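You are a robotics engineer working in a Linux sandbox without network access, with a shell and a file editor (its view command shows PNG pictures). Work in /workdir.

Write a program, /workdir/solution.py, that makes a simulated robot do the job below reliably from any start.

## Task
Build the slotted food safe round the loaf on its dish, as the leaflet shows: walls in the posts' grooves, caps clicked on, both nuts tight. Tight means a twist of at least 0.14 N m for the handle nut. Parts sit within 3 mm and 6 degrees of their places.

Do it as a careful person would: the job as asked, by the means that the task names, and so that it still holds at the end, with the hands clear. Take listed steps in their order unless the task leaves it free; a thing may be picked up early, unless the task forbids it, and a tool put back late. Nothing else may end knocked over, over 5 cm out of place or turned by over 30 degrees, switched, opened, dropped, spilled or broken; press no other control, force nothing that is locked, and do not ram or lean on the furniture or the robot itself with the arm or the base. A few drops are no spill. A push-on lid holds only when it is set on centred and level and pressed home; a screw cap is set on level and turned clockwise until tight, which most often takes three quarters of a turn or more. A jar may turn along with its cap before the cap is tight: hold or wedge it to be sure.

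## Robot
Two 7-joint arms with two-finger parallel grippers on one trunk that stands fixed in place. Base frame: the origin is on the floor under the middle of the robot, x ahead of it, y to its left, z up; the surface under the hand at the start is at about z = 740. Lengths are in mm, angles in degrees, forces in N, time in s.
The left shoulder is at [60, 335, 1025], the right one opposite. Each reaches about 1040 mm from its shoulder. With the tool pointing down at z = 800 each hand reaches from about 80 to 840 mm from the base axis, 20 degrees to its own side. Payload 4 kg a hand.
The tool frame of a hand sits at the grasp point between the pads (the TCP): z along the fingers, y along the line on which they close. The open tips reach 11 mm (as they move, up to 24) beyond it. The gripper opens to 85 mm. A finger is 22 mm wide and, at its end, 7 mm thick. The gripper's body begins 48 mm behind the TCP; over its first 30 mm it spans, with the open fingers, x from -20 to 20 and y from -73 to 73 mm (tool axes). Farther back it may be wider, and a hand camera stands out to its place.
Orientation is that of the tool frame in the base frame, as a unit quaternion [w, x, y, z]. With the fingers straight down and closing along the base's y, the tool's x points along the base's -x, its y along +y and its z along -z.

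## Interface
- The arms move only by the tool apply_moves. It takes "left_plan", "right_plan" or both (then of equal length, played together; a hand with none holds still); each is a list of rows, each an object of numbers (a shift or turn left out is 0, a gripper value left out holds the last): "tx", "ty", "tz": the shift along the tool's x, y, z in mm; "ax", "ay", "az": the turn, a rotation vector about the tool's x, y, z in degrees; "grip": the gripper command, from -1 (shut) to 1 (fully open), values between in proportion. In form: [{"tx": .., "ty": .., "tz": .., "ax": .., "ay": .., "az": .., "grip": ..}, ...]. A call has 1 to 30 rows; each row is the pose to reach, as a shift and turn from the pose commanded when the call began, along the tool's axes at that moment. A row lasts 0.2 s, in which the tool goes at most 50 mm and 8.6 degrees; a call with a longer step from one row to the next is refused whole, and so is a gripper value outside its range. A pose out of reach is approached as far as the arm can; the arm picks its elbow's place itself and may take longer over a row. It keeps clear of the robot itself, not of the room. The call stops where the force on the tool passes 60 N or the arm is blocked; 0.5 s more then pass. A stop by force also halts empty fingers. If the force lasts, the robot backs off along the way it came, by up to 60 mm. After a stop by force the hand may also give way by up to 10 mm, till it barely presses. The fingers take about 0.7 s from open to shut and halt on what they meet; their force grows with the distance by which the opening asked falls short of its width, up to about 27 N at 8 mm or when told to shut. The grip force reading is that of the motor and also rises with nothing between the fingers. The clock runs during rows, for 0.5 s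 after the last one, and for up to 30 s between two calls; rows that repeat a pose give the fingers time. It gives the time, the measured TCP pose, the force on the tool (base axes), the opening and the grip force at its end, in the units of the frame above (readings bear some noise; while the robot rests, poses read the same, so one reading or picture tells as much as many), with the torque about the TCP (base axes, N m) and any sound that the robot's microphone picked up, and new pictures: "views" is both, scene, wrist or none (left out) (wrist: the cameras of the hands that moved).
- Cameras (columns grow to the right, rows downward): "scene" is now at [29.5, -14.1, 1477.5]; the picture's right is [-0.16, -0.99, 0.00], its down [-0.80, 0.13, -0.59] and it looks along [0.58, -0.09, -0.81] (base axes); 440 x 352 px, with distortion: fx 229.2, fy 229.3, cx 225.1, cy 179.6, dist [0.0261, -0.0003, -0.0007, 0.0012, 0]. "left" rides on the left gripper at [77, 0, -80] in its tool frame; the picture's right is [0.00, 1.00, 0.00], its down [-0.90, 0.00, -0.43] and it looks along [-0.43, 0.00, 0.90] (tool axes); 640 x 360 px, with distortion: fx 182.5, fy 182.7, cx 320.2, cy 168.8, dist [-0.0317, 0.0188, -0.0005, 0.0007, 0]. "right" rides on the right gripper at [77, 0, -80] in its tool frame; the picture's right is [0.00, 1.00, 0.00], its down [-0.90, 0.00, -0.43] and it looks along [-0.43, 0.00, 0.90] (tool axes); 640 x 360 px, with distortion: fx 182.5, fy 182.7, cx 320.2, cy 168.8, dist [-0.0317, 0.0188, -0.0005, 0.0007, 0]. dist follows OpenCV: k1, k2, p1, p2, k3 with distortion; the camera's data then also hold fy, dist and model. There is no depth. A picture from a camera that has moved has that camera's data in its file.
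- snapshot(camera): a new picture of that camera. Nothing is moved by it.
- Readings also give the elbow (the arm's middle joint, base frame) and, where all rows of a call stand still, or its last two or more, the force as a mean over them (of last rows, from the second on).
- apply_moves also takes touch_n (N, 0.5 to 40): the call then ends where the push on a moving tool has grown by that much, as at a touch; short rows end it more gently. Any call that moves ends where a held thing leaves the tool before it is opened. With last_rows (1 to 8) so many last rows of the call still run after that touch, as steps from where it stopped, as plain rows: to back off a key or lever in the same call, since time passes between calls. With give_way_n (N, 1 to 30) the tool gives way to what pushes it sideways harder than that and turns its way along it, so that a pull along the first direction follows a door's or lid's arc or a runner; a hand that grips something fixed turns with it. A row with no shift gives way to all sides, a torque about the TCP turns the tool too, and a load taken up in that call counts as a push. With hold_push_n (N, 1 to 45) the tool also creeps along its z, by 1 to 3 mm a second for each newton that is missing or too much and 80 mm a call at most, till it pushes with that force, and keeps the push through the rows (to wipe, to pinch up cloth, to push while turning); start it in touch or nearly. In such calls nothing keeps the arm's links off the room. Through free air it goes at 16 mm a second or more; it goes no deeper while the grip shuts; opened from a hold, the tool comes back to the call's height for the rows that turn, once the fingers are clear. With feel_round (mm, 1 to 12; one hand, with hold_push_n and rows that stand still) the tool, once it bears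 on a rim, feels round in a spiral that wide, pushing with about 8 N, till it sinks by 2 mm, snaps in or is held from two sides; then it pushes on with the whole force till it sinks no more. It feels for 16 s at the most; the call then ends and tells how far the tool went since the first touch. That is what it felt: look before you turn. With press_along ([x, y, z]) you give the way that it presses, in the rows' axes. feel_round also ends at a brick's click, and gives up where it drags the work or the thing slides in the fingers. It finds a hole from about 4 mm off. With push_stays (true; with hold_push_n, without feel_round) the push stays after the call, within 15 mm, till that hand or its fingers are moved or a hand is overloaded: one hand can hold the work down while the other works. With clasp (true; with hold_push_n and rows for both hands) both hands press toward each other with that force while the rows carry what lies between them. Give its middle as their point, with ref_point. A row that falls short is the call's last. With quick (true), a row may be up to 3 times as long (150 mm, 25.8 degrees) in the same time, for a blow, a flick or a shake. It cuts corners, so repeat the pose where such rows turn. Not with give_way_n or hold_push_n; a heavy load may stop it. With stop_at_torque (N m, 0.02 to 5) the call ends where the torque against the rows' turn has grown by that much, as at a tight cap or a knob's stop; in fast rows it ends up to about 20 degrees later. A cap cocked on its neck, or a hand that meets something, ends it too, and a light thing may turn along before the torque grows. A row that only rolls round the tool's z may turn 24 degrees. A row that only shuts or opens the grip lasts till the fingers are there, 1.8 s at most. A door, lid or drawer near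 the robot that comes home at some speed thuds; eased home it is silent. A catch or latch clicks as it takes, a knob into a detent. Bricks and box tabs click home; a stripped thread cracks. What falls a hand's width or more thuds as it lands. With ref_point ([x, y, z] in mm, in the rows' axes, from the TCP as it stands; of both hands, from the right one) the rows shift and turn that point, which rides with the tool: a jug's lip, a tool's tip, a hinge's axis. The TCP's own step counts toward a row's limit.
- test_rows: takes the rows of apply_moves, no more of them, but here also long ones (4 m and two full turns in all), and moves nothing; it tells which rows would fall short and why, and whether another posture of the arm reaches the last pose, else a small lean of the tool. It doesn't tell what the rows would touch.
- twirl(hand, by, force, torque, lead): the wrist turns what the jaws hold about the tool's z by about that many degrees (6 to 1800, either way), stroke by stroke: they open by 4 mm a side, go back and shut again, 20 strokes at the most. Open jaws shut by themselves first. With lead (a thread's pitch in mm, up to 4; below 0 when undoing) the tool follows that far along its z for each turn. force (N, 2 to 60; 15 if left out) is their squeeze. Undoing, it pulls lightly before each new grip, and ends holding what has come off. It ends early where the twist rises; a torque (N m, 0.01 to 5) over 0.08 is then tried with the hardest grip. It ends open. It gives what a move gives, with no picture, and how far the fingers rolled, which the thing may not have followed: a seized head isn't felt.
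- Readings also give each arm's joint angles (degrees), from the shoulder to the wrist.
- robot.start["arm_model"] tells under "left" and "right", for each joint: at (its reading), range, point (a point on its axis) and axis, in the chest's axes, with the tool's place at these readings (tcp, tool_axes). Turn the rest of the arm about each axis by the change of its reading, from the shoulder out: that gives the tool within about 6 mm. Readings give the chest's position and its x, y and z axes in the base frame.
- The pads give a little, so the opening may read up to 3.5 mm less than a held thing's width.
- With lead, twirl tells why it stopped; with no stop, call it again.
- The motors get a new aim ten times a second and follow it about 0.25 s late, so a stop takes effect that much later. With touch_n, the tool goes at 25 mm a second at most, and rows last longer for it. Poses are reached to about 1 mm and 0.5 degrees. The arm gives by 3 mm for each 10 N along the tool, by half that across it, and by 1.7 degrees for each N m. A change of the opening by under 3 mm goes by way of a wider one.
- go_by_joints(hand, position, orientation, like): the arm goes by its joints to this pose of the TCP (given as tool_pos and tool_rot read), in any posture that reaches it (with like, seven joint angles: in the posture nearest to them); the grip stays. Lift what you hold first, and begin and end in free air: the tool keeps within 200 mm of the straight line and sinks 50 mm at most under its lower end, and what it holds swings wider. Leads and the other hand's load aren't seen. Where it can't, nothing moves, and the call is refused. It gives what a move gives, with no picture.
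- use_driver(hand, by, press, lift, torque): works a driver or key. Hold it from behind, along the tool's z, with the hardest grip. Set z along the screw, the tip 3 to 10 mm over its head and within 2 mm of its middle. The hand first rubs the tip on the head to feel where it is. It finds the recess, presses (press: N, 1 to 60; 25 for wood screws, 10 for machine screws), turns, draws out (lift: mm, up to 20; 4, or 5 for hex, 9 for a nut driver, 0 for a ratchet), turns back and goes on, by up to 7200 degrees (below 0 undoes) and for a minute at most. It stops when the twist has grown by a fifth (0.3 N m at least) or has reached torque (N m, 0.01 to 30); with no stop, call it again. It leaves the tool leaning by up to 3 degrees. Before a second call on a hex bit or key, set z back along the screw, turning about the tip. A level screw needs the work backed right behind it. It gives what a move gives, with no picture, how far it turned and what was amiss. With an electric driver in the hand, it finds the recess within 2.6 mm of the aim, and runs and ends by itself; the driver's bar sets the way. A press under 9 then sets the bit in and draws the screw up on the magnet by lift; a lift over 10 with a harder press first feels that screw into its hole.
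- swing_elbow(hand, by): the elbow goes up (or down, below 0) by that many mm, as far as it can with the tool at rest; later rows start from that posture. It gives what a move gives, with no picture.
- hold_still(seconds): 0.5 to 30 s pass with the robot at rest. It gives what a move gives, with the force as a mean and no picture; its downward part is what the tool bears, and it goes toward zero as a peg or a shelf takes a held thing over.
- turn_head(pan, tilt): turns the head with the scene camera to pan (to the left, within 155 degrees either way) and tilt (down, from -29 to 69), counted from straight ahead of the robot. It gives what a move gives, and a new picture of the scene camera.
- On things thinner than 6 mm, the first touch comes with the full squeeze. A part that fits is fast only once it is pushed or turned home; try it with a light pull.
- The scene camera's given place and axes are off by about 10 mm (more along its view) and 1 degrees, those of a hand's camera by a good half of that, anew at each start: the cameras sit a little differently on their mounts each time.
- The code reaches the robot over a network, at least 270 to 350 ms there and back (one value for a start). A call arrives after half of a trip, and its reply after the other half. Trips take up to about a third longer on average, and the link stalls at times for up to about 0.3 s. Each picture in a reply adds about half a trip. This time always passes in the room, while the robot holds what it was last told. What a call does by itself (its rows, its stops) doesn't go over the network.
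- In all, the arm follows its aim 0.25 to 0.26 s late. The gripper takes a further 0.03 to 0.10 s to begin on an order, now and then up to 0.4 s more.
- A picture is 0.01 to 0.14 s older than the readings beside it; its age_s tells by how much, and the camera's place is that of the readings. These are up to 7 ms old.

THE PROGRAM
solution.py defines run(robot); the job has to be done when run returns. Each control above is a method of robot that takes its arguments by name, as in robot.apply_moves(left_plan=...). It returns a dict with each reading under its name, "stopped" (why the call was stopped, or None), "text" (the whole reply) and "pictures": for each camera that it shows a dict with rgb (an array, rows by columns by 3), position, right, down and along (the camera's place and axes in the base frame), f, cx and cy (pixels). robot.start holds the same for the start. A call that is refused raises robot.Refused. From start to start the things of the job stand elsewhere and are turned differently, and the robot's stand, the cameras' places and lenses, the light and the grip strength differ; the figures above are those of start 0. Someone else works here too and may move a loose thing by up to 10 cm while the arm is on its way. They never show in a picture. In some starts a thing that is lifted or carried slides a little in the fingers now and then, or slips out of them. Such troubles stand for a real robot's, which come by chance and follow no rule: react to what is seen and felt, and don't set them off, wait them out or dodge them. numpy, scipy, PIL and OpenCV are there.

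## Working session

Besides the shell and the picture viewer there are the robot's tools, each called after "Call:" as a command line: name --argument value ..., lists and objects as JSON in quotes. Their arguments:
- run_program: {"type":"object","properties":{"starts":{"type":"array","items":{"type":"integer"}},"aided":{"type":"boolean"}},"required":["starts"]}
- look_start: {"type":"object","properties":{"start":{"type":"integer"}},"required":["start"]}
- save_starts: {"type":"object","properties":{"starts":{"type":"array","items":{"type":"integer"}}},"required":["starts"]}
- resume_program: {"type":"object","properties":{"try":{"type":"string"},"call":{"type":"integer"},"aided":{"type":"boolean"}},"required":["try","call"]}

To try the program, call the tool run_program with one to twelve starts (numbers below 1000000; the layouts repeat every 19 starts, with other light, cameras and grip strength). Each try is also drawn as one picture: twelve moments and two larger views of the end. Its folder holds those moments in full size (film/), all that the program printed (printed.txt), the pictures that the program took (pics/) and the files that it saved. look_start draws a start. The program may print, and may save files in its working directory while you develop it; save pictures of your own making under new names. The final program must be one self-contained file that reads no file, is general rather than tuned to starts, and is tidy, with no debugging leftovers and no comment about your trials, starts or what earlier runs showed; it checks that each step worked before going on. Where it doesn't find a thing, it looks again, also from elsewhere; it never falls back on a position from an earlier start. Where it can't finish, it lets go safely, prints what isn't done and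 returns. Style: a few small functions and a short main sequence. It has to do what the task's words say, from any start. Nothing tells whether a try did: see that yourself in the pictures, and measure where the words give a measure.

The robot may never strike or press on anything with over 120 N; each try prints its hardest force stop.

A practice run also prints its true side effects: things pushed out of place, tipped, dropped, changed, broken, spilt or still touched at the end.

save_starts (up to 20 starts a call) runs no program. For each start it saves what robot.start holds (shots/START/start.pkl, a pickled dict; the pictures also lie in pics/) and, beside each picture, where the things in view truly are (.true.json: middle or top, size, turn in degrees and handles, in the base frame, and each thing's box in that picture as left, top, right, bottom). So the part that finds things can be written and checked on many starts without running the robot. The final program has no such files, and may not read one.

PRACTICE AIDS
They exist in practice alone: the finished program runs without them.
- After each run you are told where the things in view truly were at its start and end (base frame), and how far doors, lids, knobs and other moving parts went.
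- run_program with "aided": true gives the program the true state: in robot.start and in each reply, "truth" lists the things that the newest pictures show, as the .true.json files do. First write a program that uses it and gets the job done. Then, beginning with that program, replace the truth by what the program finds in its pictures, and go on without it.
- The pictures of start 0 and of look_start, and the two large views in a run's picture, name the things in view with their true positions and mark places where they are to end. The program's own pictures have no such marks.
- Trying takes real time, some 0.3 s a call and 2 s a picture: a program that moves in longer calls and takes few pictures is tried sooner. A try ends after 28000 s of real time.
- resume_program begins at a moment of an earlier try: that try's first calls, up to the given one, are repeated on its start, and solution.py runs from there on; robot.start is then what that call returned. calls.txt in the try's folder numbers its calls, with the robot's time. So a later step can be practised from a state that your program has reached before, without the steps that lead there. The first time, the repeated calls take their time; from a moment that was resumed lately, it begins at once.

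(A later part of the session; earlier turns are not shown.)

```bash
cd /workdir && cat dev/b_shapes.py dev/f_cell.py dev/g_plan.py
```

```text
# ---------------------------------------------------------------- the parts (origin in the middle of the underside)

def ring(radius, z, x=0.0, y=0.0, corners=24):
    a = np.linspace(0, 2 * np.pi, corners, endpoint=False)
    return np.c_[x + radius * np.cos(a), y + radius * np.sin(a), np.full(corners, float(z))]


def slab(length, width, levels, radius=0.0, x=0.0):
    """Corners of a block with rounded upright edges."""
    a = np.radians(np.linspace(0, 90, 5 if radius else 1))
    arc = np.c_[length / 2 - radius + radius * np.cos(a), width / 2 - radius + radius * np.sin(a)]
    return np.array([(x + sx * u, sy * v, z) for u, v in arc for sx in (1, -1) for sy in (1, -1) for z in levels])


def block(low, high, step):
    """Points on the faces of a box."""
    axes = [np.linspace(a, b, max(2, int(np.ceil((b - a) / step)) + 1)) for a, b in zip(low, high)]
    points = np.stack(np.meshgrid(*axes, indexing='ij'), -1).reshape(-1, 3)
    return points[(np.isclose(points, low) | np.isclose(points, high)).any(1)]


def box(length, width, low, high, x=0.0, y=0.0):
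    return np.array([(x - length / 2, y - width / 2, low), (x + length / 2, y + width / 2, high)])


@dataclass(eq=False)
class Kind:
    """A sort of part."""
    name: str
    boxes: list                     # the room that it takes
    colour: str = ''
    period: float = 180             # the turn after which it looks the same
    pieces: list = ()               # convex pieces that make its outline
    holes: list = ()
    sockets: list = ()              # blind holes, which look black
    patches: list = ()              # level patches that give it away: colour, height, length, width, free rim
    marks: list = ()                # dark places that tell its quarter turns apart
    loose: tuple = ()               # how far a rough find may be off, along and about its axes
    tumbles: tuple = ()             # the tilts at which a small round part may lie
    flip: tuple = ()                # the turn after which it looks the same upside down

    @cached_property
    def size(self):
        return np.ptp(np.vstack(self.boxes), axis=0)

    @cached_property
    def skin(self):
        return np.vstack([block(low, high, 12) for low, high in self.boxes] if self.period else self.pieces)

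    @cached_property
    def twins(self):
        """The turns that leave it looking the same."""
        turns = [flat((0, 0, 0), yaw) for yaw in np.arange(0, 360, self.period or 15)]
        return np.array(turns + [pose(UP * self.size[2], self.flip) @ T for T in turns if self.flip])

    def middle(self, T):
        return carry(T, UP * self.size[2] / 2)

    def centred(self, T):
        """The pose at which the part has its middle at T."""
        return T @ pose(-UP * self.size[2] / 2)

    def resting(self, T, level):
        """The pose, raised or lowered till the part just touches that level."""
        return raised(T, level - carry(T, self.skin)[:, 2].min())


@dataclass(eq=False)
class Part:
    kind: Kind
    at: np.ndarray
    fitted: bool = False
    finished: bool = False

    @property
    def top(self):
        return self.kind.middle(self.at)[2] + np.abs(self.at[2, :3]) @ self.kind.size / 2

    @property
    def fallen(self):
        return tilt_of(self.at) > 15

    def distance(self, points, within=15.0):
        """How far the nearest of the points is from the part, if within so much; below 0 inside it."""
        local = carry(inv(self.at), points)
        corners = np.vstack(self.kind.boxes)
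        local = local[(np.abs(local - (corners.min(0) + corners.max(0)) / 2) < self.kind.size / 2 + within).all(1)]
        if not len(local):
            return within
        over = np.array([np.maximum(low - local, local - high) for low, high in self.kind.boxes])
        return (np.linalg.norm(np.maximum(over, 0), axis=-1) + np.minimum(over.max(-1), 0)).min()

    def hides(self, eye, points):
        """Which of the points lie behind the part."""
        eye, points = carry(inv(self.at), eye), carry(inv(self.at), points)
        t = (np.array(self.kind.boxes)[:, :, None] + np.array([-0.7, 0.7])[:, None, None] - eye) / (points - eye + 1e-9)
        enter, leave = t.min(1).max(-1), t.max(1).min(-1)
        return ((enter < leave) & (leave > 0) & (enter < 0.985)).any(0)


TABLE, BOARD = 740.0, 750.0
PITCH, PLATE, ROD_TOP, ROOF_TOP, STUD, STUD_TOP = 75.0, 12.0, 110.0, 101.0, 62.0, 22.0
CORNERS = [(PITCH, PITCH), (-PITCH, PITCH), (-PITCH, -PITCH), (PITCH, -PITCH)]

PADS = Kind('pads', [], 'dark',
            pieces=[np.r_[slab(22, 6.5, (-26.1, 8.3)), slab(15.8, 6.5, (11.4,))] + (0, y, 0) for y in (-45.95, 45.95)])
ROD = Kind('rod', [box(6, 6, 0, ROD_TOP)])
STANDS = {'wall': Kind('rack', [box(120, 20, 0, 25)]), 'post': Kind('pin', [box(4, 4, 0, 35)])}
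PLANK = Kind('board', [box(880, 380, 0, 10)], 'wood', pieces=[slab(880, 380, (0, 10))],
             patches=[('wood', 0, 880, 380, 15)], loose=(15, 15, 0, 0, 0, 2))
BASE = Kind('base', [box(180, 180, 0, PLATE)], 'green', loose=(20, 20, 0, 0, 0, 10), patches=[('green', PLATE, 180, 180, 15)],
            pieces=[slab(179, 179, (10.8,))],
            marks=[p for s in (-1, 1) for u in range(-16, 17, 4) for p in ((61 * s, u, 13), (u, 45 * s, 13))])
LEAFLET = Kind('leaflet', [box(420, 6, 0, 297)], 'white', 360, [block((-210, -1, 0), (210, 1, 297), 30)],
               patches=[('white', -5, 420, 24, 20)], loose=(15, 10, 0, 1, 0, 2))
DISH = Kind('dish', [box(116, 84, 0, 16)], 'white', patches=[('white', 12, 116, 84, 12)], loose=(8, 8, 3, 1, 1, 6),
            pieces=[np.r_[slab(114, 82, (11,), 9), slab(116, 84, (14, 15), 9.5), slab(113, 81, (16.3,), 8)]])
CRUST = np.r_[slab(95, 51.7, (34.5,), 5.5), slab(88, 44.5, (40,), 5.5)]
LOAF = Kind('loaf', [box(96, 52, 0, 40)], 'brown', patches=[('brown', 30, 96, 52, 20)], loose=(8, 8, 4, 3, 3, 10),
            pieces=[np.r_[slab(95, 51, (1,), 4), CRUST], CRUST])
POST = Kind('post', [box(20, 20, 0, 85)], 'green', 360, [slab(20, 20, (0, 85), 1.5), slab(20, 20, (85,), 1.5)], loose=(6, 6, 1, 0, 0, 20),
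            patches=[('green', 40, 18, 18, 15), ('green', 78, 18, 18, 15)], marks=[(8, 0, 85), (0, 8, 85)], flip=(127.28, 127.28, 0))
WALL = Kind('wall', [box(137, 3, 0, 84)], 'white', pieces=[np.r_[slab(137, 3, (3, 81)), slab(131, 3, (0, 84))]],
            patches=[('rim', 83, 134, 4, 6)], loose=(5, 3, 0, 3, 0, 3), flip=(180, 0, 0))
ROOF = Kind('roof', [box(180, 180, 0, 4), box(36, 14, 4, 16)] + [box(6, 6, 4, STUD_TOP, x) for x in (-STUD, STUD)], 'white',
            pieces=[slab(179.8, 179.8, (0, 4), 8)], loose=(6, 6, 1, 0.5, 0.5, 4),
            holes=[ring(3.85, 4, x, y) for x, y in CORNERS], patches=[('white', 3, 180, 180, 12)],
            marks=[(x, y, 4) for x in (-14, 0, 14) for y in (-64, -47, -30, 30, 47, 64)])
CAP = Kind('cap', [box(17, 17, 0, 16)], 'green', 0, [np.r_[ring(8, 0), ring(8.5, 10.5), ring(8.5, 12.8), ring(4.8, 16)]],
           sockets=[ring(3.7, 0)], patches=[('green', 3, 12, 12, 20)], loose=(6, 6, 8, 0, 0, 0), tumbles=(45, 90, 135, 180))
HANDLE = Kind('handle', [box(50, 20, 0, 6, x) for x in (-48, 48)] + [box(74, 12, 39, 51)] + [box(12, 12, 6, 39, x) for x in (-31, 31)],
              'green', loose=(8, 6, 8, 2, 5, 5), holes=[ring(3.6, 6, x) for x in (-STUD, STUD)],
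              pieces=[slab(50, 20, (0, 6), 4, x) for x in (-48, 48)]
              + [np.vstack([carry(pose((x, 0, 45), (0, 90, 0)), ring(5.8, 0)) for x in (-20, 20)])],
              patches=[('green', 0, 140, 16, 14), ('green', 40, 60, 9, 10)])
NUT = Kind('nut', [box(21, 21, 0, 12)], 'yellow', 0, [np.r_[ring(10.4, 0), ring(10.4, 12)]],
           [ring(3, 0), ring(3, 12)], patches=[('yellow', 1, 16, 16, 20)], loose=(6, 6, 8, 0, 0, 0), tumbles=(40, 80), flip=(0, 180, 0))
KIT = {WALL: 4, POST: 4, ROOF: 1, DISH: 1, LOAF: 1, HANDLE: 1, CAP: 4, NUT: 2}

# how the tall parts look from above when they have fallen over, and the turns by which they fall
LYING = {WALL: (Kind('wall', [box(137, 84, 0, 3)], patches=[('white', 5, 130, 78, 12)]), [(90, 0, 0)]),
         POST: (Kind('post', [box(85, 20, 0, 20)], patches=[('green', 14, 80, 18, 15)]), [(0, 90, 0)]),
         HANDLE: (Kind('handle', [box(146, 51, 0, 20)], patches=[('green', 8, 110, 44, 12)]), [(95, 0, 0), (-95, 0, 0)])}


def tip(opening):
    """How far the fingertips reach beyond the TCP."""
    return float(np.sqrt(61.6 ** 2 - (min(opening, 85) / 2 - 4.8) ** 2) - 37.3)


@cache
def hand(opening):
    """The gripper, its camera and the wrist, in the tool frame."""
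    w, e = opening / 2, tip(opening)
    finger = [(15.8, 0, 6.5, e - 3, e), (22, 0, 6.5, e - 38, e - 3), (16, 6.5, 12.5, e - 40, e - 11), (26, 0, 33, e - 62, e - 42)]
    return Kind('hand', [box(length, b - a, low, high, 0, side * (w + (a + b) / 2)) for length, a, b, low, high in finger for side in (-1, 1)]
                + [box(40, 146, -80, -52)])

# ---------------------------------------------------------------- the work place

class Cell:
    """The robot and what it knows of the things on the table."""

    def __init__(self, robot):
        self.robot, self.state = robot, robot.start
        self.arms = [Arm(self, 'right'), Arm(self, 'left')]
        self.parts, self.board, self.base = [], None, None
        self.lost = []              # kind and last known place of parts that went missing
        self.spoilt = []            # tool poses at which a grip failed

    def other(self, arm):
        return self.arms[arm is self.arms[0]]

    def loose(self, kind):
        return [part for part in self.parts if part.kind is kind and not part.fitted]

    def fitted(self, kind):
        return [part for part in self.parts if part.kind is kind and part.fitted]

    def near(self, cloud, within, but=()):
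        """The distances from the points to the things that may be within so much of them."""
        low, high, held = cloud.min(0), cloud.max(0), [arm.held for arm in self.arms]
        close = [part for part in self.parts if part not in but and part not in held
                 and norm(part.at[:3, 3] - np.clip(part.at[:3, 3], low, high)) < norm(part.kind.size * np.array([0.5, 0.5, 1])) + within]
        return [part.distance(cloud[cloud[:, 2] < part.top + within], within) for part in close]

    def room(self, poses, points, but=()):
        """The least distance from points riding on these poses to anything that stands about."""
        cloud = np.concatenate([carry(T, points) for T in poses])
        return min([60.0, cloud[:, 2].min() - BOARD] + self.near(cloud, 60, but))

    def settled(self, kind, T):
        """The pose, right way up if either way will do, made level and laid on a surface where it nearly is."""
        T = max(T @ kind.twins, key=lambda twin: round(twin[2, 2], 1))
        axis = max([*T[:3, :3].T, *-T[:3, :3].T], key=lambda axis: axis[2])
        T = turned(T, np.degrees(np.cross(axis, UP)), kind.middle(T)) if between(axis, UP) < 2 else T
        poses = [kind.resting(T, level) for level in (TABLE, BOARD, BOARD + ROOF_TOP)]
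        return next((rest for rest in poses if abs((rest - T)[2, 3]) < 2.5), T)

    def handiest(self, point):
        return min(self.arms, key=lambda arm: abs(norm((point - arm.shoulder)[:2]) - 450))

    def views(self, arm, centre):
        """Pictures of the arm's half of the table, from high and low and from opposite sides."""
        stops = ((-200, 330, 1130, 30), (-200, 110, 1130, 15), (-80, 20, 1020, 15), (-10, 10, 1010, 100), (100, 130, 1130, 180), (100, 380, 1130, 180))
        poses = [pointing_down((centre[0] + x, centre[1] + y * arm.sign, z), yaw * arm.sign) @ pose(-HAND_CAMERA[:3, 3]) for x, y, z, yaw in stops]
        return [arm.look_from(arm.within_reach(T), 85) for T in poses]

    def views_over(self, point, height):
        arm = self.handiest(point)
        return [arm.look_from(T, 85) for T in arm.lookouts(pointing_down((*point[:2], height), yaw_of(arm.tool) + 180), 85)[:3]]

    def survey(self):
        rough = rough_base([Shot(picture, Camera()) for picture in self.state['pictures'].values()])
        for arm in self.arms[::-1]:
            arm.unwind(arm.home).park()
        self.take_stock(rough, [self.views(arm, rough[:2, 3]) for arm in self.arms])

    def take_stock(self, rough, series):
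        shots = sum(series, [])
        bases = [gauge(own, rough) for own in series]
        self.base = quarter_turned(shots, BASE, fit(shots, BASE, bases[0], BASE.loose, (2, 1.5)).at)
        centre = self.base[:2, 3]
        self.parts = [Part(BASE, self.base, True)] + [Part(ROD, self.base @ flat((x, y, 0)), True) for x, y in CORNERS]
        self.board, = [Part(PLANK, found.at) for found in detect(shots, PLANK, 1, Chart(centre, (400, 650), 5), self.parts)]
        self.parts += [Part(LEAFLET, found.at) for found in detect(shots, LEAFLET, 1, Chart(centre + (200, 0), (130, 550), 2), self.parts)]
        for kind, count in KIT.items():
            self.parts += [Part(kind, self.guess(kind, found.at)) for found in detect(shots, kind, count, self.whole_table(), self.parts)]
        self.parts += [Part(STANDS[part.kind.name], flat(part.at[:3, 3], yaw_of(part.at))) for part in self.parts if part.kind.name in STANDS]

    def whole_table(self):
        return Chart(self.board.at[:2, 3] + (50, 0), (320, 600), 2)

    def guess(self, kind, T):
        """The likely pose of a part that was seen from afar."""
        on_board = self.board.distance(np.array([[*T[:2, 3], BOARD - 5]])) < 0
        return kind.resting(T, BOARD if on_board else TABLE) if T[2, 3] < BOARD + 20 else T

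    def lose(self, part, point):
        self.parts.remove(part)
        self.lost.append((part.kind, point))

    def seek(self, kind):
        """Looks for a part that is missing: where it was last, then all over the table."""
        shots = []
        for point in [point for what, point in self.lost if what is kind][-1:]:
            shots = self.views_over(point, np.clip(point[2], BOARD + 170, HIGH))
            if self.discover(kind, shots, Chart(point, (300, 300), 2), 0.4 if kind is LOAF else 0.6):
                return
        self.discover(kind, shots + [shot for arm in self.arms for shot in self.views(arm, self.base[:2, 3])], self.whole_table(), 0.35 if kind is LOAF else 0.45)

    def discover(self, kind, shots, chart, share):
        """Takes note of a part that lies on the chart or on the safe, where none is known or was missed. Tells whether there is one."""
        safe = Chart(self.base[:2, 3], (85, 85), 2, BOARD + (ROOF_TOP if self.fitted(ROOF) else 50))
        alike = [part for part in self.parts if part.kind is LEAFLET or part.kind.colour == kind.colour and part.kind is not BASE]
        missed = [flat(point) for what, point in self.lost if what is kind]

        def possible(T):
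            solid = [part for part in self.parts if part.fitted or part in alike]
            return sum(gap(T, other) < 12 for other in missed) < 3 and min(part.distance(carry(T, kind.skin)) for part in solid) > -4

        fits = [found for chart, known in ((chart, self.parts), (safe, alike))
                for found in [*detect(shots, kind, 3, chart, known), *detect_fallen(shots, kind, chart, known)]]
        for found in sorted(fits, key=lambda found: -found.met / (found.shown + 40)):
            T = self.guess(kind, found.at) if kind.tumbles else self.settled(kind, found.at)
            if found.share > (0.3 if kind.tumbles else share) and possible(T):
                self.parts.append(Part(kind, T))
                return True
        return False

    def guide(self):
        """The part of the safe that is best seen from above, and the other parts that help to place it."""
        guide = (self.fitted(ROOF) + self.fitted(BASE))[0]
        return guide, [(part.kind, inv(guide.at) @ part.at) for part in self.fitted(POST) + self.fitted(WALL) if guide.kind is BASE]

    def track(self, shots):
        """Follows the safe, which slides easily. Tells whether it is about where it was."""
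        guide, riders = self.guide()
        found = refit(shots, guide.kind, guide.at, (1, 1, 0, 0, 0, 0.4), CLOSE, riders=riders)
        if found.shown > 60 and found.share > 0.45:
            self.shift_safe(found.at @ inv(guide.at))
        return found.shown <= 60 or found.share > 0.45

    def find_safe(self):
        """Looks at the safe from several sides, and searches for it if it has been moved. Gives the pictures."""
        shots = self.views_over(self.base[:3, 3], BOARD + 230)
        if not self.track(shots):
            guide, riders = self.guide()
            for shot in shots:
                shot.things = [thing for thing in shot.things if not thing.fitted]
            starts = [moved(guide.at, (x, y, 0)) for x in range(-90, 91, 30) for y in range(-90, 91, 30)]
            found = max((fit(shots, guide.kind, T, (20, 20, 0, 0, 0, 10), WIDE, riders=riders[:4]) for T in starts), key=lambda found: found.score)
            self.shift_safe(found.at @ inv(guide.at))
        return shots

    def shift_safe(self, shift):
        self.base = shift @ self.base
        for part in self.parts:
            if part.fitted:
                part.at = shift @ part.at


# ---------------------------------------------------------------- choosing hand and grip

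@dataclass(eq=False)
class Grip:
    tool: np.ndarray                # in the part's frame
    width: float
    cost: float

    @property
    def gape(self):
        return min(self.width + (18 if self.width > 40 else 13), 85.2)


def grip_set(point, width, depth, leans, turns=(0,), tilts=(0,), aside=(0,)):
    """Grips on a point, with the tips so much past it: leaning about the closing line, round the part, tilted across it."""
    return [Grip(pose(point, (tilt, 0, 0)) @ pointing_down((0, 0, 0), turn, lean) @ pose((x, 0, depth - tip(width))),
                 width, min(abs(lean), 45) / 50 + abs(tilt) / 30 + abs(x) / 4 + 0.3 * (depth < 3))
            for turn, tilt, lean, x in itertools.product(turns, tilts, leans, aside)]


def either_way(*values):
    return [sign * value for value in values for sign in (-1, 1)]


LEANS = [0, *either_way(10, 20, 30), -45]
GRIPS = {DISH: grip_set((0, 39.5, 11), 4, 5, (0, -10, 10), (0, 180)),
         LOAF: grip_set((0, 0, 26), 52, 9, LEANS),
         POST: grip_set((0, 0, 70), 20, 15, LEANS, (0, 90, 180, 270)),
         WALL: grip_set((0, 0, 73), 3, 13, LEANS),
         ROOF: grip_set((0, 0, 11), 14, 4.5, (0, -10, 10)),
         CAP: grip_set((0, 0, 9), 17, 5, (0, *either_way(12, 24))),
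         HANDLE: grip_set((0, 0, 45), 12, 11, LEANS, tilts=(0, *either_way(15, 30))),
         NUT: grip_set((0, 0, 7), 20.5, 4.5, (0,), aside=(0, -3.5, 3.5)) + grip_set((0, 0, 7), 20.5, 2, either_way(12, 24), aside=(0, -3.5, 3.5))}
ODD_GRIPS = {CAP: grip_set((0, 0, 8.5), 17, 2, either_way(12, 24, 35, 45, 58, 75, 122, 135, 150), aside=(0, -3, 3)),
             NUT: grip_set((0, 0, 7.5), 20.5, 2, either_way(35, 45, 58), aside=(0, -3.5, 3.5)),
             POST: [grip for z in (68, 45) for grip in grip_set((0, 0, z), 20, 2, (30, 45, 60, 90, -60, -90), (0, 90, 180, 270))]}
PASSING_GRIPS = {WALL: grip_set((36, 0, 42), 84, -4.6, either_way(30), (0, 180), either_way(90))
                 + grip_set((58, 0, 22), 3, 10, (-90,)) + grip_set((58, 0, 22), 3, 10, (90,), (180,)),
                 HANDLE: grip_set((58, 0, 3), 6, 4, (0,), (0, 180), either_way(90))}
MEETING = (430, 0, 990)

# where the parts belong in the base's frame (a nut: on the start of its thread), and from how high above they slide in
PLACES = {DISH: [flat((0, 0, PLATE))],
          LOAF: [flat((0, 0, PLATE + 4))],
          POST: [flat((x, y, PLATE), 180 + 90 * i) for i, (x, y) in enumerate(CORNERS)],
          WALL: [flat((0, 0, 0), 90 * i) @ flat((0, PITCH, PLATE)) for i in range(4)],
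          ROOF: [flat((0, 0, ROOF_TOP - 4))],
          CAP: [flat((x, y, ROOF_TOP)) for x, y in CORNERS],
          HANDLE: [flat((0, 0, ROOF_TOP))],
          NUT: [flat((x, 0, ROOF_TOP + 11.7)) for x in (-STUD, STUD)]}
ENTRY = {DISH: 4, LOAF: 13, POST: ROD_TOP - PLATE, WALL: 85, ROOF: 13, CAP: 9, HANDLE: 18, NUT: 6.5}


@dataclass
class Move:
    cost: float
    part: Part
    place: np.ndarray               # where the part is to end, in the base's frame
    arm: Arm = None
    grip: Grip = None
    start: np.ndarray = None
    goal: np.ndarray = None
    final: bool = False             # whether the goal is the place, and not a stop on the way
    onward: 'Move' = None           # the other hand's move, where the goal is in the air


def cheapest(moves):
    return min(moves, key=lambda move: move.cost)


class Planner:
    """Weighs moves for the things as they stand now."""

    def __init__(self, cell):
        self.cell, self.known = cell, {}

    def crowding(self, T, grip, part):
        """How tight it is for the hand at a pose and on its way up from there; infinite where it does not fit."""
        key = (T.round(2) + 0).tobytes(), grip.gape, part
            cloud = np.concatenate([carry(withdrawn(T, height), hand_points(round(grip.gape))) for height in (0, 12, 25, 45)]
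                                   + [carry(T, hand_points(round(grip.width)))])
            sunk = cloud[cloud[:, 2] < BOARD + 0.7]
            distances = np.array(self.cell.near(cloud, 10, [part]) + [self.cell.board.distance(sunk) - 1.5])
            fits = min(distances.min(), cloud[:, 2].min() - TABLE + 0.3) > 1
            spoilt = sum(norm((T - other)[:3, 3]) + norm(turn_of(inv(T) @ other)) < 25 for other in self.cell.spoilt)
            self.known[key] = 2 * (np.maximum(1 - np.sort(distances)[:3] / 10, 0) ** 2).sum() + 3 * spoilt if fits else np.inf

    @staticmethod
    def effort(arm, tools, lift):
        """What it costs the arm to be at these poses and so much above them."""
        strain = np.maximum(arm.strain(tools), arm.strain(raised(tools, lift)))
        twist = np.abs(arm.twist(tools) - arm.twist(arm.tool))
        return np.where((strain < 1) & (tools[:, 2, 2] < -0.45), 2 * strain ** 2 + twist / 1500 + 0.15 * arm.parked, np.inf)

    def easiest(self, poses, efforts, grip, part, limit):
        """Of these poses of a part, the one at which it is best held, with its cost."""
        best = limit, None
        for i in np.argsort(efforts):
            if efforts[i] >= best[0]:
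                break
            cost = efforts[i] + self.crowding(poses[i] @ grip.tool, grip, part)
            best = (cost, poses[i]) if cost < best[0] else best
        return best if best[1] is not None else (np.inf, None)

    def best(self, part, place, grips, starts, goals, lift, arms=None):
        """The cheapest move of a part from any of the starts to any of the goals."""
        starts, goals, best = np.reshape(starts, (-1, 4, 4)), np.reshape(goals, (-1, 4, 4)), Move(np.inf, part, place)
        for grip, arm in itertools.product(sorted(grips, key=lambda grip: grip.cost), arms or self.cell.arms):
            if grip.cost >= best.cost or not len(starts) * len(goals):
                break
            takes, puts = self.effort(arm, starts @ grip.tool, 45), self.effort(arm, goals @ grip.tool, lift)
            if grip.cost + takes.min() + puts.min() < best.cost:
                take, start = self.easiest(starts, takes, grip, part, best.cost - grip.cost - puts.min())
                put, goal = self.easiest(goals, puts, grip, part, best.cost - grip.cost - take if take < np.inf else 0)
                if goal is not None:
                    best = Move(grip.cost + take + put, part, place, arm, grip, start, goal)
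        return best

    def fitting(self, part, place, starts=None, arms=None):
        """A move right into the place. A post has to stand before that, to show its grooves."""
        kind = part.kind
        if starts is None:
            starts = [] if kind is POST and part.fallen else part.at @ kind.twins
        return replace(self.best(part, place, GRIPS[kind], starts, self.cell.base @ place @ kind.twins, ENTRY[kind] + 15, arms), final=True)

    def spots(self, part):
        """Free places on the board that both arms reach well."""
        radius = norm(part.kind.size[:2]) / 2
        points = carry(self.cell.board.at, [(x, y, 10) for x in range(-400, 401, 20) for y in range(-140, 141, 20)])
        free = np.array([min([90, *(np.array(self.cell.near(point[None], 90 + radius, [part])) - radius)]) for point in points])
        strain = sum(np.min([arm.strain(np.array([pointing_down(point + 40 * UP, yaw) for point in points])) for yaw in (-60, 60)], 0)
                     + np.abs(np.linalg.norm((points - arm.shoulder)[:, :2], axis=1) - 480) / 300 for arm in self.cell.arms)
        chosen = []
        for i in np.argsort(strain - free / 30):
            if free[i] > 15 and len(chosen) < 6 and all(norm(points[i] - other) > 70 for other in chosen):
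                chosen.append(points[i])
        return chosen

    def stopover(self, part, place, at):
        """A move from there to a free spot from which the part can go on: upright if it can be, else on its side."""
        kind = part.kind
        spots = [spot for spot in self.spots(part) if self.fitting(part, place, flat(spot) @ kind.twins).cost < 6][:3]
        ways = [([0], range(0, 360, 30)), (either_way(18), range(0, 360, 30)), (either_way(90, 108), either_way(60, 90, 120))]
        for tilts, yaws in ways if kind.tumbles else [ways[0], (either_way(90), either_way(60, 90, 120))] if kind is POST else ways[:1]:
            goals = [kind.resting(flat(spot, yaw) @ pose(turn=(0, tilt, 0)), BOARD) for spot in spots for yaw in yaws for tilt in tilts]
            move = self.best(part, place, GRIPS[kind] + ODD_GRIPS.get(kind, []), at @ kind.twins, goals, 30)
            if move.arm:
                break
        return move

    def handovers(self, part, place):
        """Moves that pass a fallen part in the air to the other hand, each hand leaning to its own side."""
        kind = part.kind
        spots = [flat(spot, yaw) for spot in self.spots(part) for yaw in range(0, 360, 90)] or self.cell.base @ place @ kind.twins
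        for giver, onward in [(arm, self.fitting(part, place, spots, [self.cell.other(arm)])) for arm in self.cell.arms]:
            for grip in PASSING_GRIPS[kind] if onward.arm else []:
                a, b = grip.tool[:3, 2], onward.grip.tool[:3, 2]
                turn = Rotation.align_vectors([-UP, (0, giver.sign, 0)], [a + b, b - a])[0].as_rotvec(degrees=True)
                goals = np.array([kind.centred(flat(MEETING, yaw) @ pose(turn=turn)) for yaw in range(-40, 41, 10)])
                efforts = self.effort(giver, goals @ grip.tool, 0) + self.effort(onward.arm, goals @ onward.grip.tool, 70)
                if efforts.min() < np.inf and cdist(*[carry(g.tool, hand_points(round(g.gape))) for g in (grip, onward.grip)]).min() > 15:
                    move = self.best(part, place, [grip], part.at @ kind.twins, goals[efforts.argmin()], 0, [giver])
                    yield replace(move, cost=move.cost + efforts.min() + onward.cost, onward=onward)

    def way(self, part, place):
        """The next move that brings a part toward a place. A small part in a tight spot is at last taken anyhow, as if it stood."""
        kind, move = part.kind, self.fitting(part, place)
        if move.cost < 4.5:
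            return move
        detours = list(self.handovers(part, place)) if kind in PASSING_GRIPS and part.fallen else []
        detours += [self.stopover(part, place, part.at)] if kind is not WALL else []
        if kind.tumbles and not move.arm and not detours[0].arm:
            detours.append(self.stopover(part, place, kind.centred(flat(kind.middle(part.at)))))
        return cheapest([move] + [replace(detour, cost=detour.cost + 3) for detour in detours])

    def next_move(self, kind, places):
        """The move of a part toward a place of the safe that leaves the other parts a way too."""
        table = [[self.fitting(part, place) for part in self.cell.loose(kind)] for place in places]
        moves = [table[i][j] for i, j in zip(*linear_sum_assignment([[min(move.cost, 99) for move in row] for row in table]))]
        return cheapest(moves if cheapest(moves).cost < 4.5 else [self.way(move.part, move.place) for move in moves])
```

```bash
cd /workdir && cat dev/t48.py; echo ------; cat dev/show.py; echo -----; cat ev.sh; echo ----; cat build.py | cut -c1-200; ls dev | tr '\n' ' '; ls runs | tail -40 | tr '\n' ' '
```

```text
exec(open('/workdir/dev/show.py').read().split("if __name__")[0])
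QUIET.append(1); ims=[]
for f in sorted(glob.glob('/workdir/runs/0[23]*/log.txt')):
    run=f.split('/')[-2]; txt=open(f).read()
    if 'tumbled nut' not in txt: continue
    try: S=shots_of(run)
    except Exception as e: continue
    looks=[]
    for l in txt.split('\n'):
        if l.startswith('SIGHT'): looks=[]
        m=re.match(r'#(\d+) look',l)
        if m: looks.append(int(m[1]))
        m=re.match(r'\s+tumbled (nut) share (\S+) \d+ mid \[(.*)\] was \[(.*)\] tilt (\S+)',l)
        if m:
            kind=KINDS[m[1]]; shots=[S[n] for n in looks]; was=np.array(m[4].split(),float); cell=shots[-1].cell
            T=min([p for p in cell.parts if p.kind is kind],key=lambda p:norm(kind.middle(p.at)-was)).at; b=_tumbled(shots,kind,T)
            print(run[:3],looks,f'{float(m[5]):.0f} > {tilt_of(b.at):.0f} share {b.share:.2f} hollow {hollow(shots,kind,b.at):.2f}',kind.middle(b.at))
            s=shots[-1]; u=s.project(kind.middle(b.at)).astype(int); ims.append(np.ascontiguousarray(draw(s,[(kind,b.at)],5)[::-1,::-1][max(0,u[1]-20)*5:(u[1]+20)*5,(u[0]-20)*5:(u[0]+20)*5]))
tile(ims,7,size=(180,180))
------
exec(open('/workdir/lib.py').read()); exec(open('/workdir/dev/harness.py').read())
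import sys,re
class Rb: start={}; n=0
def true_of(s,kind,T): return versus(s.truth,kind,T)
def shots_of(run):
    out={}; ops={}; op={}
    for l in open(f'/workdir/runs/{run}/log.txt'):
        m=re.match(r'#(\d+) t\d+ \S+ ([lr]) .* op ([\d.]+)',l)
        if m: op[m[2]]=float(m[3])
        m=re.match(r'#(\d+) look (.)',l)
        if m: ops[int(m[1])]=op.get(m[2],85)
    for n,side,pic,truth,blob in pickle.load(open(f'/workdir/runs/{run}/pics.pkl','rb')):
        if pic['rgb'].ndim<3: pic['rgb']=cv2.imdecode(pic['rgb'],1)
        cell=restore(Rb(),blob); arm=cell.arms[side=='left']; s=Shot(pic,arm.camera); s.cell,s.arm,s.truth=cell,arm,truth; out[n]=s
        if arm.held: arm.held.at=s.tool@arm.in_hand
        s.things=[Part(p.kind,p.at,p.fitted) for p in cell.parts]+[Part(hand(round(ops.get(n,85))),s.tool)]
    return out
if __name__=='__main__':
    S=shots_of(sys.argv[1]); ims=[]
    for n in map(int,sys.argv[2:]):
        s=S[n]; items=[(s.arm.held.kind,s.tool@s.arm.in_hand)] if s.arm.held else []
        im=draw(s,items,2)[100:,340:940]; im=(255*(im/255.)**0.7).astype(np.uint8); cv2.putText(im,str(n),(5,25),0,0.8,(255,255,0),2); ims.append(im)
    tile(ims,min(len(ims),3))
-----
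#!/bin/bash
r=${1:-$(ls /workdir/runs | tail -1)}; date; echo $r
grep -E '^(==|!!|HEIGHT|CLICK|TAKE|LET_GO|DISCOVER|CENTRE|SQUARE|TIGHTEN|Trace)' /workdir/runs/$r/log.txt | sed -e 's/  */ /g' -e 's/^TAKE \([a-z]*\) \(.\)[a-z]* \([0-9.]*\) .*tilt \([0-9]*\)[.0-9]* lean \([0-9]*\).*-> \([A-Z]*\).*lean \([0-9]*\).*/\1 \2 c\3 t\4 l\5>\7 \6/' -e 's/^HEIGHT \([-0-9.]*\).*/h\1/' -e 's/^== CK \([0-9]*\) [a-z]* wall \([0-9]*\).*/#\1 w\2|/' | tr '\n' ' ' | tr '|' '\n'
----
import sys,glob,pickle,base64
# build.py EXPERIMENT [RUN CALL]
src=''.join(open(f).read() for f in sorted(glob.glob('/workdir/dev/[a-h]_*.py')))
if sys.argv[1]!='final':
    ck=None
    if len(sys.argv)>2:
        tag,blob=pickle.load(open(f'/workdir/runs/{sys.argv[2]}/ck.pkl','rb'))[int(sys.argv[3])]; ck=base64.b64encode(blob).decode(); print('from',tag)
    src+=open('/workdir/dev/harness.py').read()+f'CK = {ck!r}\n'
    x=open(f'/workdir/dev/{sys.argv[1]}.py').read()
    src+=(open('/workdir/dev/known.txt').read() if 'skip_survey' in x else '')+x
compile(src,'s','exec'); open('/workdir/solution.py','w').write(src)
a_geom.py b_shapes.py c_vision.py cal0.py col.py e1.py e2.py e3.py e_arm.py f_cell.py fake.py g_plan.py h_steps.py harness.py hist.py known.txt m1.py mk3.py shapefit.py show.py t1.py t10.py t11.py t12.py t13.py t14.py t15.py t16.py t17.py t18.py t19.py t2.py t20.py t21.py t22.py t23.py t24.py t25.py t26.py t27.py t28.py t29.py t3.py t30.py t31.py t32.py t33.py t34.py t35.py t36.py t37.py t38.py t39.py t4.py t40.py t41.py t42.py t43.py t44.py t45.py t46.py t47.py t48.py t49.py t5.py t50.py t6.py t7.py t8.py t9.py x0.py x1.py x10.py x11.py x12.py x13.py x14.py x15.py x2.py x3.py x4.py x5.py x6.py x7.py x8.py x9.py z_survey.py 015_start6 015_start9 016_start120 017_start120 018_start120 019_start120 020_start120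 021_start120 022_start120 023_start120 024_start120 025_start120 026_start120 027_start120 028_start120 029_start120 030_start120 031_start120 032_start135 033_start154 034_start137 035_start138 036_start150 037_start139 037_start151 038_start136 038_start170 039_start136 040_start133 040_start134 040_start142 040_start144 041_start140 041_start141 041_start143 041_start145 041_start146 041_start147 041_start148 041_start149 
```

```bash
cd /workdir && cat dev/harness.py | cut -c1-220; cat dev/x5.py; sed -n 1,400p runs/041_start141/log.txt | grep -n -E 'SIGHT|look|fit|TAKE|HEIGHT|==' | sed -n 25,70p | cut -c1-200
```

```text
# ================================================================ development harness
import pickle, base64, time, traceback
np.set_printoptions(precision=2, suppress=True, linewidth=200)
KINDS = {k.name: k for k in [BASE, LEAFLET, PLANK, ROD, *STANDS.values(), *KIT]}
LOG = []
def log(*a):
    LOG.append(' '.join(f'{x:.2f}' if isinstance(x, float) else str(x) for x in a))
def vec(T): return np.r_[T[:3, 3], turn_of(T)]
class Spy:
    def __init__(s, robot, n=0): s.r, s.n, s.pics, s.cell, s.truth = robot, n, [], None, []
    def __getattr__(s, name):
        f = getattr(s.r, name)
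        if not callable(f) or name == 'Refused': return f
        def g(**k):
            r = f(**k); s.n += 1
            if r.get('time_s', 0) - s.r.start['time_s'] > LIMIT[1]: raise RuntimeError('too long')
            if name == 'snapshot':
                log(f'#{s.n} look', k['camera']); s.truth = r.get('truth') or []
                pic = r['pictures'][k['camera']]
                s.pics.append((s.n, k['camera'], {**pic, 'rgb': cv2.imencode('.webp', pic['rgb'], [cv2.IMWRITE_WEBP_QUALITY, 101])[1], 'opening': r.get(k['camera'] + '_opening')}, r.get('truth'), dump(s.cell) if s.cell e
                return r
            side = k.get('hand') or ('left' if 'left_plan' in k else 'right')
            o = {a: b for a, b in k.items() if not a.endswith('_plan') and a not in ('quick', 'hand', 'position', 'orientation', 'like')}
            rows = k.get(side + '_plan')
            if side + '_tool_pos' in r:
                log(f'#{s.n} t{r["time_s"]:.0f}', name[:5], side[0], len(rows) if rows else '', o or '', np.array(r[side + '_tool_pos']), 'F', np.array(r[side + '_force']),
                    'M', np.array(r[side + '_wrist_torque']), 'op', r[side + '_opening'], r[side + '_grasp_force'], (r['stopped'] or '').replace('the force on the tool changed by as much as was asked; the commanded pose 
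                    *[f'{a}={r[a]}' for a in r if a not in STD and not a.startswith(('left', 'right', 'stopped'))])
            if name not in ('apply_moves', 'go_by_joints') or 'feel_round' in k: log('   TEXT', ' | '.join(l for l in r['text'].split('\n') if not l.startswith(('left_', 'right_', 'chest', 'head', 'time_s'))))
            return r
        return g
STD = {'stopped', 'text', 'time_s', 'chest position', 'chest axes', 'head pan, tilt', 'pictures', 'truth'}
_fit = fit
def fit(shots, kind, T, *a, **k):
    F = _fit(shots, kind, T, *a, **k); R = F.at
    if len(shots) < 4 and not QUIET and kind.name not in ('board',): log('   fit', kind.name, 'share', F.share, F.shown, 'shift', (R - T)[:3, 3].round(1), 'turn', turn_of(R @ inv(T)).round(1), 'at', R[:3, 3].round(1), 'y
    return F
QUIET = []
_tumbled = fit_tumbled
def fit_tumbled(shots, kind, T):
    QUIET.append(1); F = _tumbled(shots, kind, T); QUIET.pop()
    log('   tumbled', kind.name, 'share', F.share, F.shown, 'mid', kind.middle(F.at).round(1), 'was', kind.middle(T).round(1), 'tilt', float(tilt_of(F.at)), 'yaw', yaw_of(F.at))
    return F
def plain(cell, v):
    if isinstance(v, Part): return ('part', cell.parts.index(v)) if v in cell.parts else ('newpart', {**v.__dict__, 'kind': v.kind.name})
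    if isinstance(v, Camera): return ('camera', dict(v.__dict__))
    if isinstance(v, list) and v and isinstance(v[0], tuple): return ('lost', [(k.name, p) for k, p in v])
    return ('v', v)
def dump(cell):
    return pickle.dumps(dict(parts=[{**p.__dict__, 'kind': p.kind.name} for p in cell.parts], n=cell.robot.n,
        cell={a: plain(cell, b) for a, b in cell.__dict__.items() if a not in ('robot', 'state', 'arms', 'parts')},
        arms=[{a: plain(cell, b) for a, b in arm.__dict__.items() if a != 'cell'} for arm in cell.arms]))
def restore(robot, blob):
    d = pickle.loads(blob); cell = Cell.__new__(Cell); cell.robot, cell.state = robot, robot.start
    mk = lambda p: Part(**{**p, 'kind': KINDS[p['kind']]})
    cell.parts = [mk(p) for p in d['parts']]
    def un(t):
        if t[0] == 'part': return cell.parts[t[1]]
        if t[0] == 'newpart': return mk(t[1])
        if t[0] == 'camera':
            c = Camera(); c.__dict__.update(t[1]); return c
        if t[0] == 'lost': return [(KINDS[k], p) for k, p in t[1]]
        return t[1]
    cell.__dict__.update({a: un(b) for a, b in d['cell'].items()})
    cell.arms = []
    for a in d['arms']:
        arm = Arm.__new__(Arm); arm.cell = cell; arm.__dict__.update({x: un(y) for x, y in a.items()}); cell.arms.append(arm)
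        arm.__dict__.setdefault('clicked', False)
        if 'aim' not in a and robot.start: arm.aim = arm.tool
    robot.n = d['n']
    return cell
CKS = {}
def ck(cell, tag):
    CKS[cell.robot.n] = (tag, dump(cell)); log('== CK', cell.robot.n, tag, f'wall {time.time() - T0:.0f} cpu {time.process_time():.0f}')
NAMES={'wall':'slotted wall','post':'corner post','roof':'slotted roof','dish':'cake dish','loaf':'carrot cake loaf','handle':'bow handle','cap':'rod cap','nut':'handle nut','base':'food safe base'}
def versus(truth, kind, T):
    mid = carry(T, UP * {'base': 55, 'roof': 11}.get(kind.name, kind.size[2] / 2))
    c = sorted([t for t in truth or [] if t['name'] == NAMES[kind.name] and norm(mid - t['centre']) < 25], key=lambda t: norm(mid - t['centre']))
    return np.r_[mid - c[0]['centre'], wrap(yaw_of(T) - c[0]['yaw'], kind.period) if kind.period else 0, tilt_of(T), c[0]['tilt']].round(1) if c else None
def vs(cell, *parts):
    if cell.robot.truth: log('   VS', *[f'{p.kind.name} {versus(cell.robot.truth, p.kind, p.at)}' for p in parts], 'base', versus(cell.robot.truth, BASE, cell.base))
def spy_on(name, before=None, after=None):
    f = globals()[name]
    def g(*a, **k):
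        if before: before(*a)
        try: r = f(*a, **k)
        except Trouble as e:
            if not getattr(e, 'told', 0): log('!! TROUBLE in', name, e); e.told = 1
            raise
        if after: after(r, *a)
        return r
    globals()[name] = g
def anchor(cell):
    for arm in cell.arms:
        if not arm.parked and ANCHOR:
            arm.by_joints(arm.tool, arm.read('joint angles').tolist())
ANCHOR = False
spy_on('sight', lambda c, m: log('SIGHT', m.part.kind.name, m.arm and m.arm.side, float(m.cost), m.part.at[:3, 3].round(1)), lambda r, c, m: vs(c, m.part))
spy_on('take', lambda c, m: log('TAKE', m.part.kind.name, m.arm.side, float(m.cost), 'grip', float(m.grip.cost), m.start[:3, 3].round(1), 'tilt', float(tilt_of(m.start)), 'lean', 180 - tilt_of(m.start @ m.grip.tool), '->
spy_on('aim', None, lambda r, c, arm, *a: (vs(c, Part(arm.held.kind, Shot0[0].tool @ arm.in_hand)), log('   off', (arm.tool - r)[:2, 3])))
spy_on('seat', None, lambda r, arm, goal, entry: log('HEIGHT', float(r), 'off', (arm.tool - goal)[:2, 3]))
spy_on('click', None, lambda r, arm: log('CLICK', r))
spy_on('put', None, lambda r, c, m: vs(c, m.part))
spy_on('set_down', lambda m, at: log('SET_DOWN', at[:3, 3].round(1)))
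spy_on('bring', None, lambda r, c, k: (anchor(c), ck(c, k.name)))
for _n in ('centre', 'square', 'tighten'): spy_on(_n, lambda c, p, _n=_n: log(_n.upper(), vec(inv(c.base) @ p.at).round(0)), lambda r, c, p, _n=_n: (vs(c, p), anchor(c), ck(c, _n)))
FINISH = {LOAF: centre, POST: square, NUT: tighten}
spy_on('hand_over', lambda m: log('HAND_OVER', vec(m.goal).round()))
_discover = Cell.discover
def discover(c, kind, shots, *a):
    QUIET.append(1); t = time.process_time(); r = _discover(c, kind, shots, *a); QUIET.pop(); p = c.parts[-1]
    log('DISCOVER', kind.name, len(shots), f'cpu {time.process_time() - t:.0f}', *((kind.middle(p.at).round(1), 'tilt', float(tilt_of(p.at)), 'yaw', yaw_of(p.at)) if r else ['nothing']))
    if r: vs(c, p)
    return r
Cell.discover = discover
TROUBLES, LIMIT = [], [4, 2200]
def lg(c):
    log('LET_GO'); TROUBLES.append(1)
    if len(TROUBLES) >= LIMIT[0]: raise RuntimeError('enough troubles')
spy_on('let_go', lg)
_reckon = Arm.reckon
def reckon(self, *a):
    was = self.aim @ pose(a[0][-1, :3], a[0][-1, 3:])
    short = _reckon(self, *a); i = max(i for i in range(len(LOG) - 3, len(LOG)) if i >= 0 and LOG[i][0] == '#')
    LOG[i] += f' e {(self.tool - (was if a[1] else self.aim))[:3, 3].round(1)} {norm(turn_of(inv(self.aim) @ self.tool)):.1f}'
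    j = self.read('joint angles')
    if short or abs(j[2]) > 75 or abs(j[4]) > 95 or j[5] < 0: LOG[i] += f' JOINTS {j.round()} model {np.round(self.wrist(self.tool))} short {short}'
    return short
Arm.reckon = reckon
Shot0 = [None]
_look = Arm.look
def look(self):
    Shot0[0] = _look(self); return Shot0[0]
Arm.look = look
_run, _Cell = run, Cell
def experiment(cell):
    global Cell
    Cell = lambda robot: cell
    _run(cell.robot)
def run(robot):
    global T0
    T0 = time.time(); spy = Spy(robot)
    cell = restore(spy, base64.b64decode(CK)) if CK else Cell(spy)
    spy.cell = cell
    try: experiment(cell)
    except Exception as e:
        log(traceback.format_exc()); print('EXC', repr(e))
    finally:
        ck(cell, 'end')
        open('log.txt', 'w').write('\n'.join(LOG) + '\n'); pickle.dump(CKS, open('ck.pkl', 'wb')); pickle.dump(spy.pics, open('pics.pkl', 'wb'))
LIMIT[:] = 9, 2600
49:   fit dish share 0.80 210 shift [-0.   0.2 -0. ] turn [0.2 0.  0. ] at [572.2 -20.3 783.4] yaw 90.10
50:   fit base share 0.98 222 shift [ 0.3  0.1 -0. ] turn [0. 0. 0.] at [572.  -20.2 750. ] yaw -89.94
55:HEIGHT 0.13 off [-0.37  0.14]
57:#44 look left
58:   fit base share 0.96 234 shift [-0.2 -0.2 -0. ] turn [ 0.  0. -0.] at [571.8 -20.4 750. ] yaw -89.95
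59:   fit dish share 0.99 202 shift [ 0.2 -0.7  0.9] turn [-0.1  0.  -0. ] at [572.1 -21.1 762.9] yaw 90.00
60:== CK 44 dish wall 247 cpu 22
61:SIGHT loaf right 1.38 [ 407.7 -453.   752.2]
65:#48 look right
67:#50 look right
68:   fit loaf share 0.61 666 shift [ 0.5 -1.2 -1.3] turn [-3.7 -1.1 -0.2] at [ 408.2 -454.2  750.9] yaw 25.84
69:   fit loaf share 0.61 666 shift [ 0.6 -1.4 -1.3] turn [-4.2 -1.3 -0.3] at [ 408.3 -454.4  750.9] yaw 25.81
70:TAKE loaf right 1.24 grip 0.20 [ 408.2 -454.2  750. ] tilt 0.00 lean 10.00 ->  [-0.  0. 16.  0.  0.  0.] lean 10.00
77:#57 look right
78:   fit loaf share 0.53 361 shift [ 0.   0.3 -0.1] turn [ 0.8 -0.   0. ] at [570.6 -20.1 876.1] yaw -90.00
79:   fit loaf share 0.52 357 shift [ 0.  -0.3 -0.1] turn [ 1.3 -0.   0. ] at [570.6 -20.8 876.1] yaw -90.00
80:   fit loaf share 0.52 357 shift [ 0.  -0.6 -0.3] turn [ 1.3 -0.   0. ] at [570.6 -21.  875.9] yaw -90.00
81:   fit base share 0.92 199 shift [-0.3  0.2 -0. ] turn [0. 0. 0.] at [571.6 -20.2 750. ] yaw -89.93
85:#60 look right
86:   fit loaf share 0.54 358 shift [-0.  -0.3  0.3] turn [ 0.7 -0.   0. ] at [571.7 -20.6 796.1] yaw -90.05
87:   fit loaf share 0.54 358 shift [-0.  -0.3  0.2] turn [ 0.7 -0.   0. ] at [571.7 -20.6 796.1] yaw -90.05
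88:   fit loaf share 0.54 358 shift [-0.  -0.3  0.3] turn [ 0.7 -0.   0. ] at [571.7 -20.6 796.1] yaw -90.05
89:   fit base share 0.97 239 shift [ 0.1  0.5 -0. ] turn [ 0.   0.  -0.1] at [571.7 -19.7 750. ] yaw -89.99
93:HEIGHT 0.75 off [0.35 0.56]
95:#64 look right
96:   fit base share 0.96 244 shift [-0.2 -0.4 -0. ] turn [0.  0.  0.1] at [571.5 -20.1 750. ] yaw -89.93
97:   fit loaf share 0.75 289 shift [ 0.5  0.5 -0.7] turn [-0.   0.1 -0.1] at [572.1 -19.7 765.3] yaw -90.04
98:== CK 64 loaf wall 337 cpu 24
100:SIGHT loaf right 1.00 [571.5 -20.1 766. ]
102:#66 look right
104:#68 look right
105:   fit loaf share 0.70 580 shift [0.3 1.6 0.7] turn [-0.   0.7 -0.2] at [571.8 -18.6 766.7] yaw -90.08
106:   fit base share 0.98 479 shift [ 0.1 -0.   0. ] turn [ 0.  0. -0.] at [571.6 -20.2 750. ] yaw -89.95
107:   fit dish share 0.79 256 shift [ 0.2 -1.  -0.1] turn [ 0.  0. -0.] at [571.9 -21.1 761.9] yaw 90.04
108:TAKE loaf right 0.83 grip 0.00 [572.1 -18.6 766.7] tilt 0.00 lean 0.00 ->  [ 0.  0. 16.  0.  0. -0.] lean 0.00
118:SIGHT loaf right 0.97 [571.7 -20.7 766. ]
120:#78 look right
122:#80 look right
123:   fit loaf share 0.64 579 shift [-0.2 -0.   0.3] turn [ 0.   0.5 -0.1] at [571.5 -20.7 766.3] yaw -90.06
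124:   fit loaf share 0.56 579 shift [-4.4 -0.3  2.5] turn [-0.4  8.8  0. ] at [567.4 -21.  768.5] yaw -89.91
125:   fit base share 0.98 477 shift [0.  0.2 0. ] turn [ 0.  0. -0.] at [571.7 -20.  750. ] yaw -89.97
126:   fit dish share 0.72 272 shift [ 0.3 -0.3 -0.5] turn [0.  0.  0.1] at [572.2 -21.3 761.4] yaw 90.08
127:== CK 80 centre wall 399 cpu 25
128:SIGHT post right 0.20 [385.1  78.1 750. ]
130:#82 look right
131:   fit post share 0.71 125 shift [ 1.2  2.2 -0. ] turn [ 0.   0.  23.4] at [386.3  80.3 750. ] yaw -3.53
```

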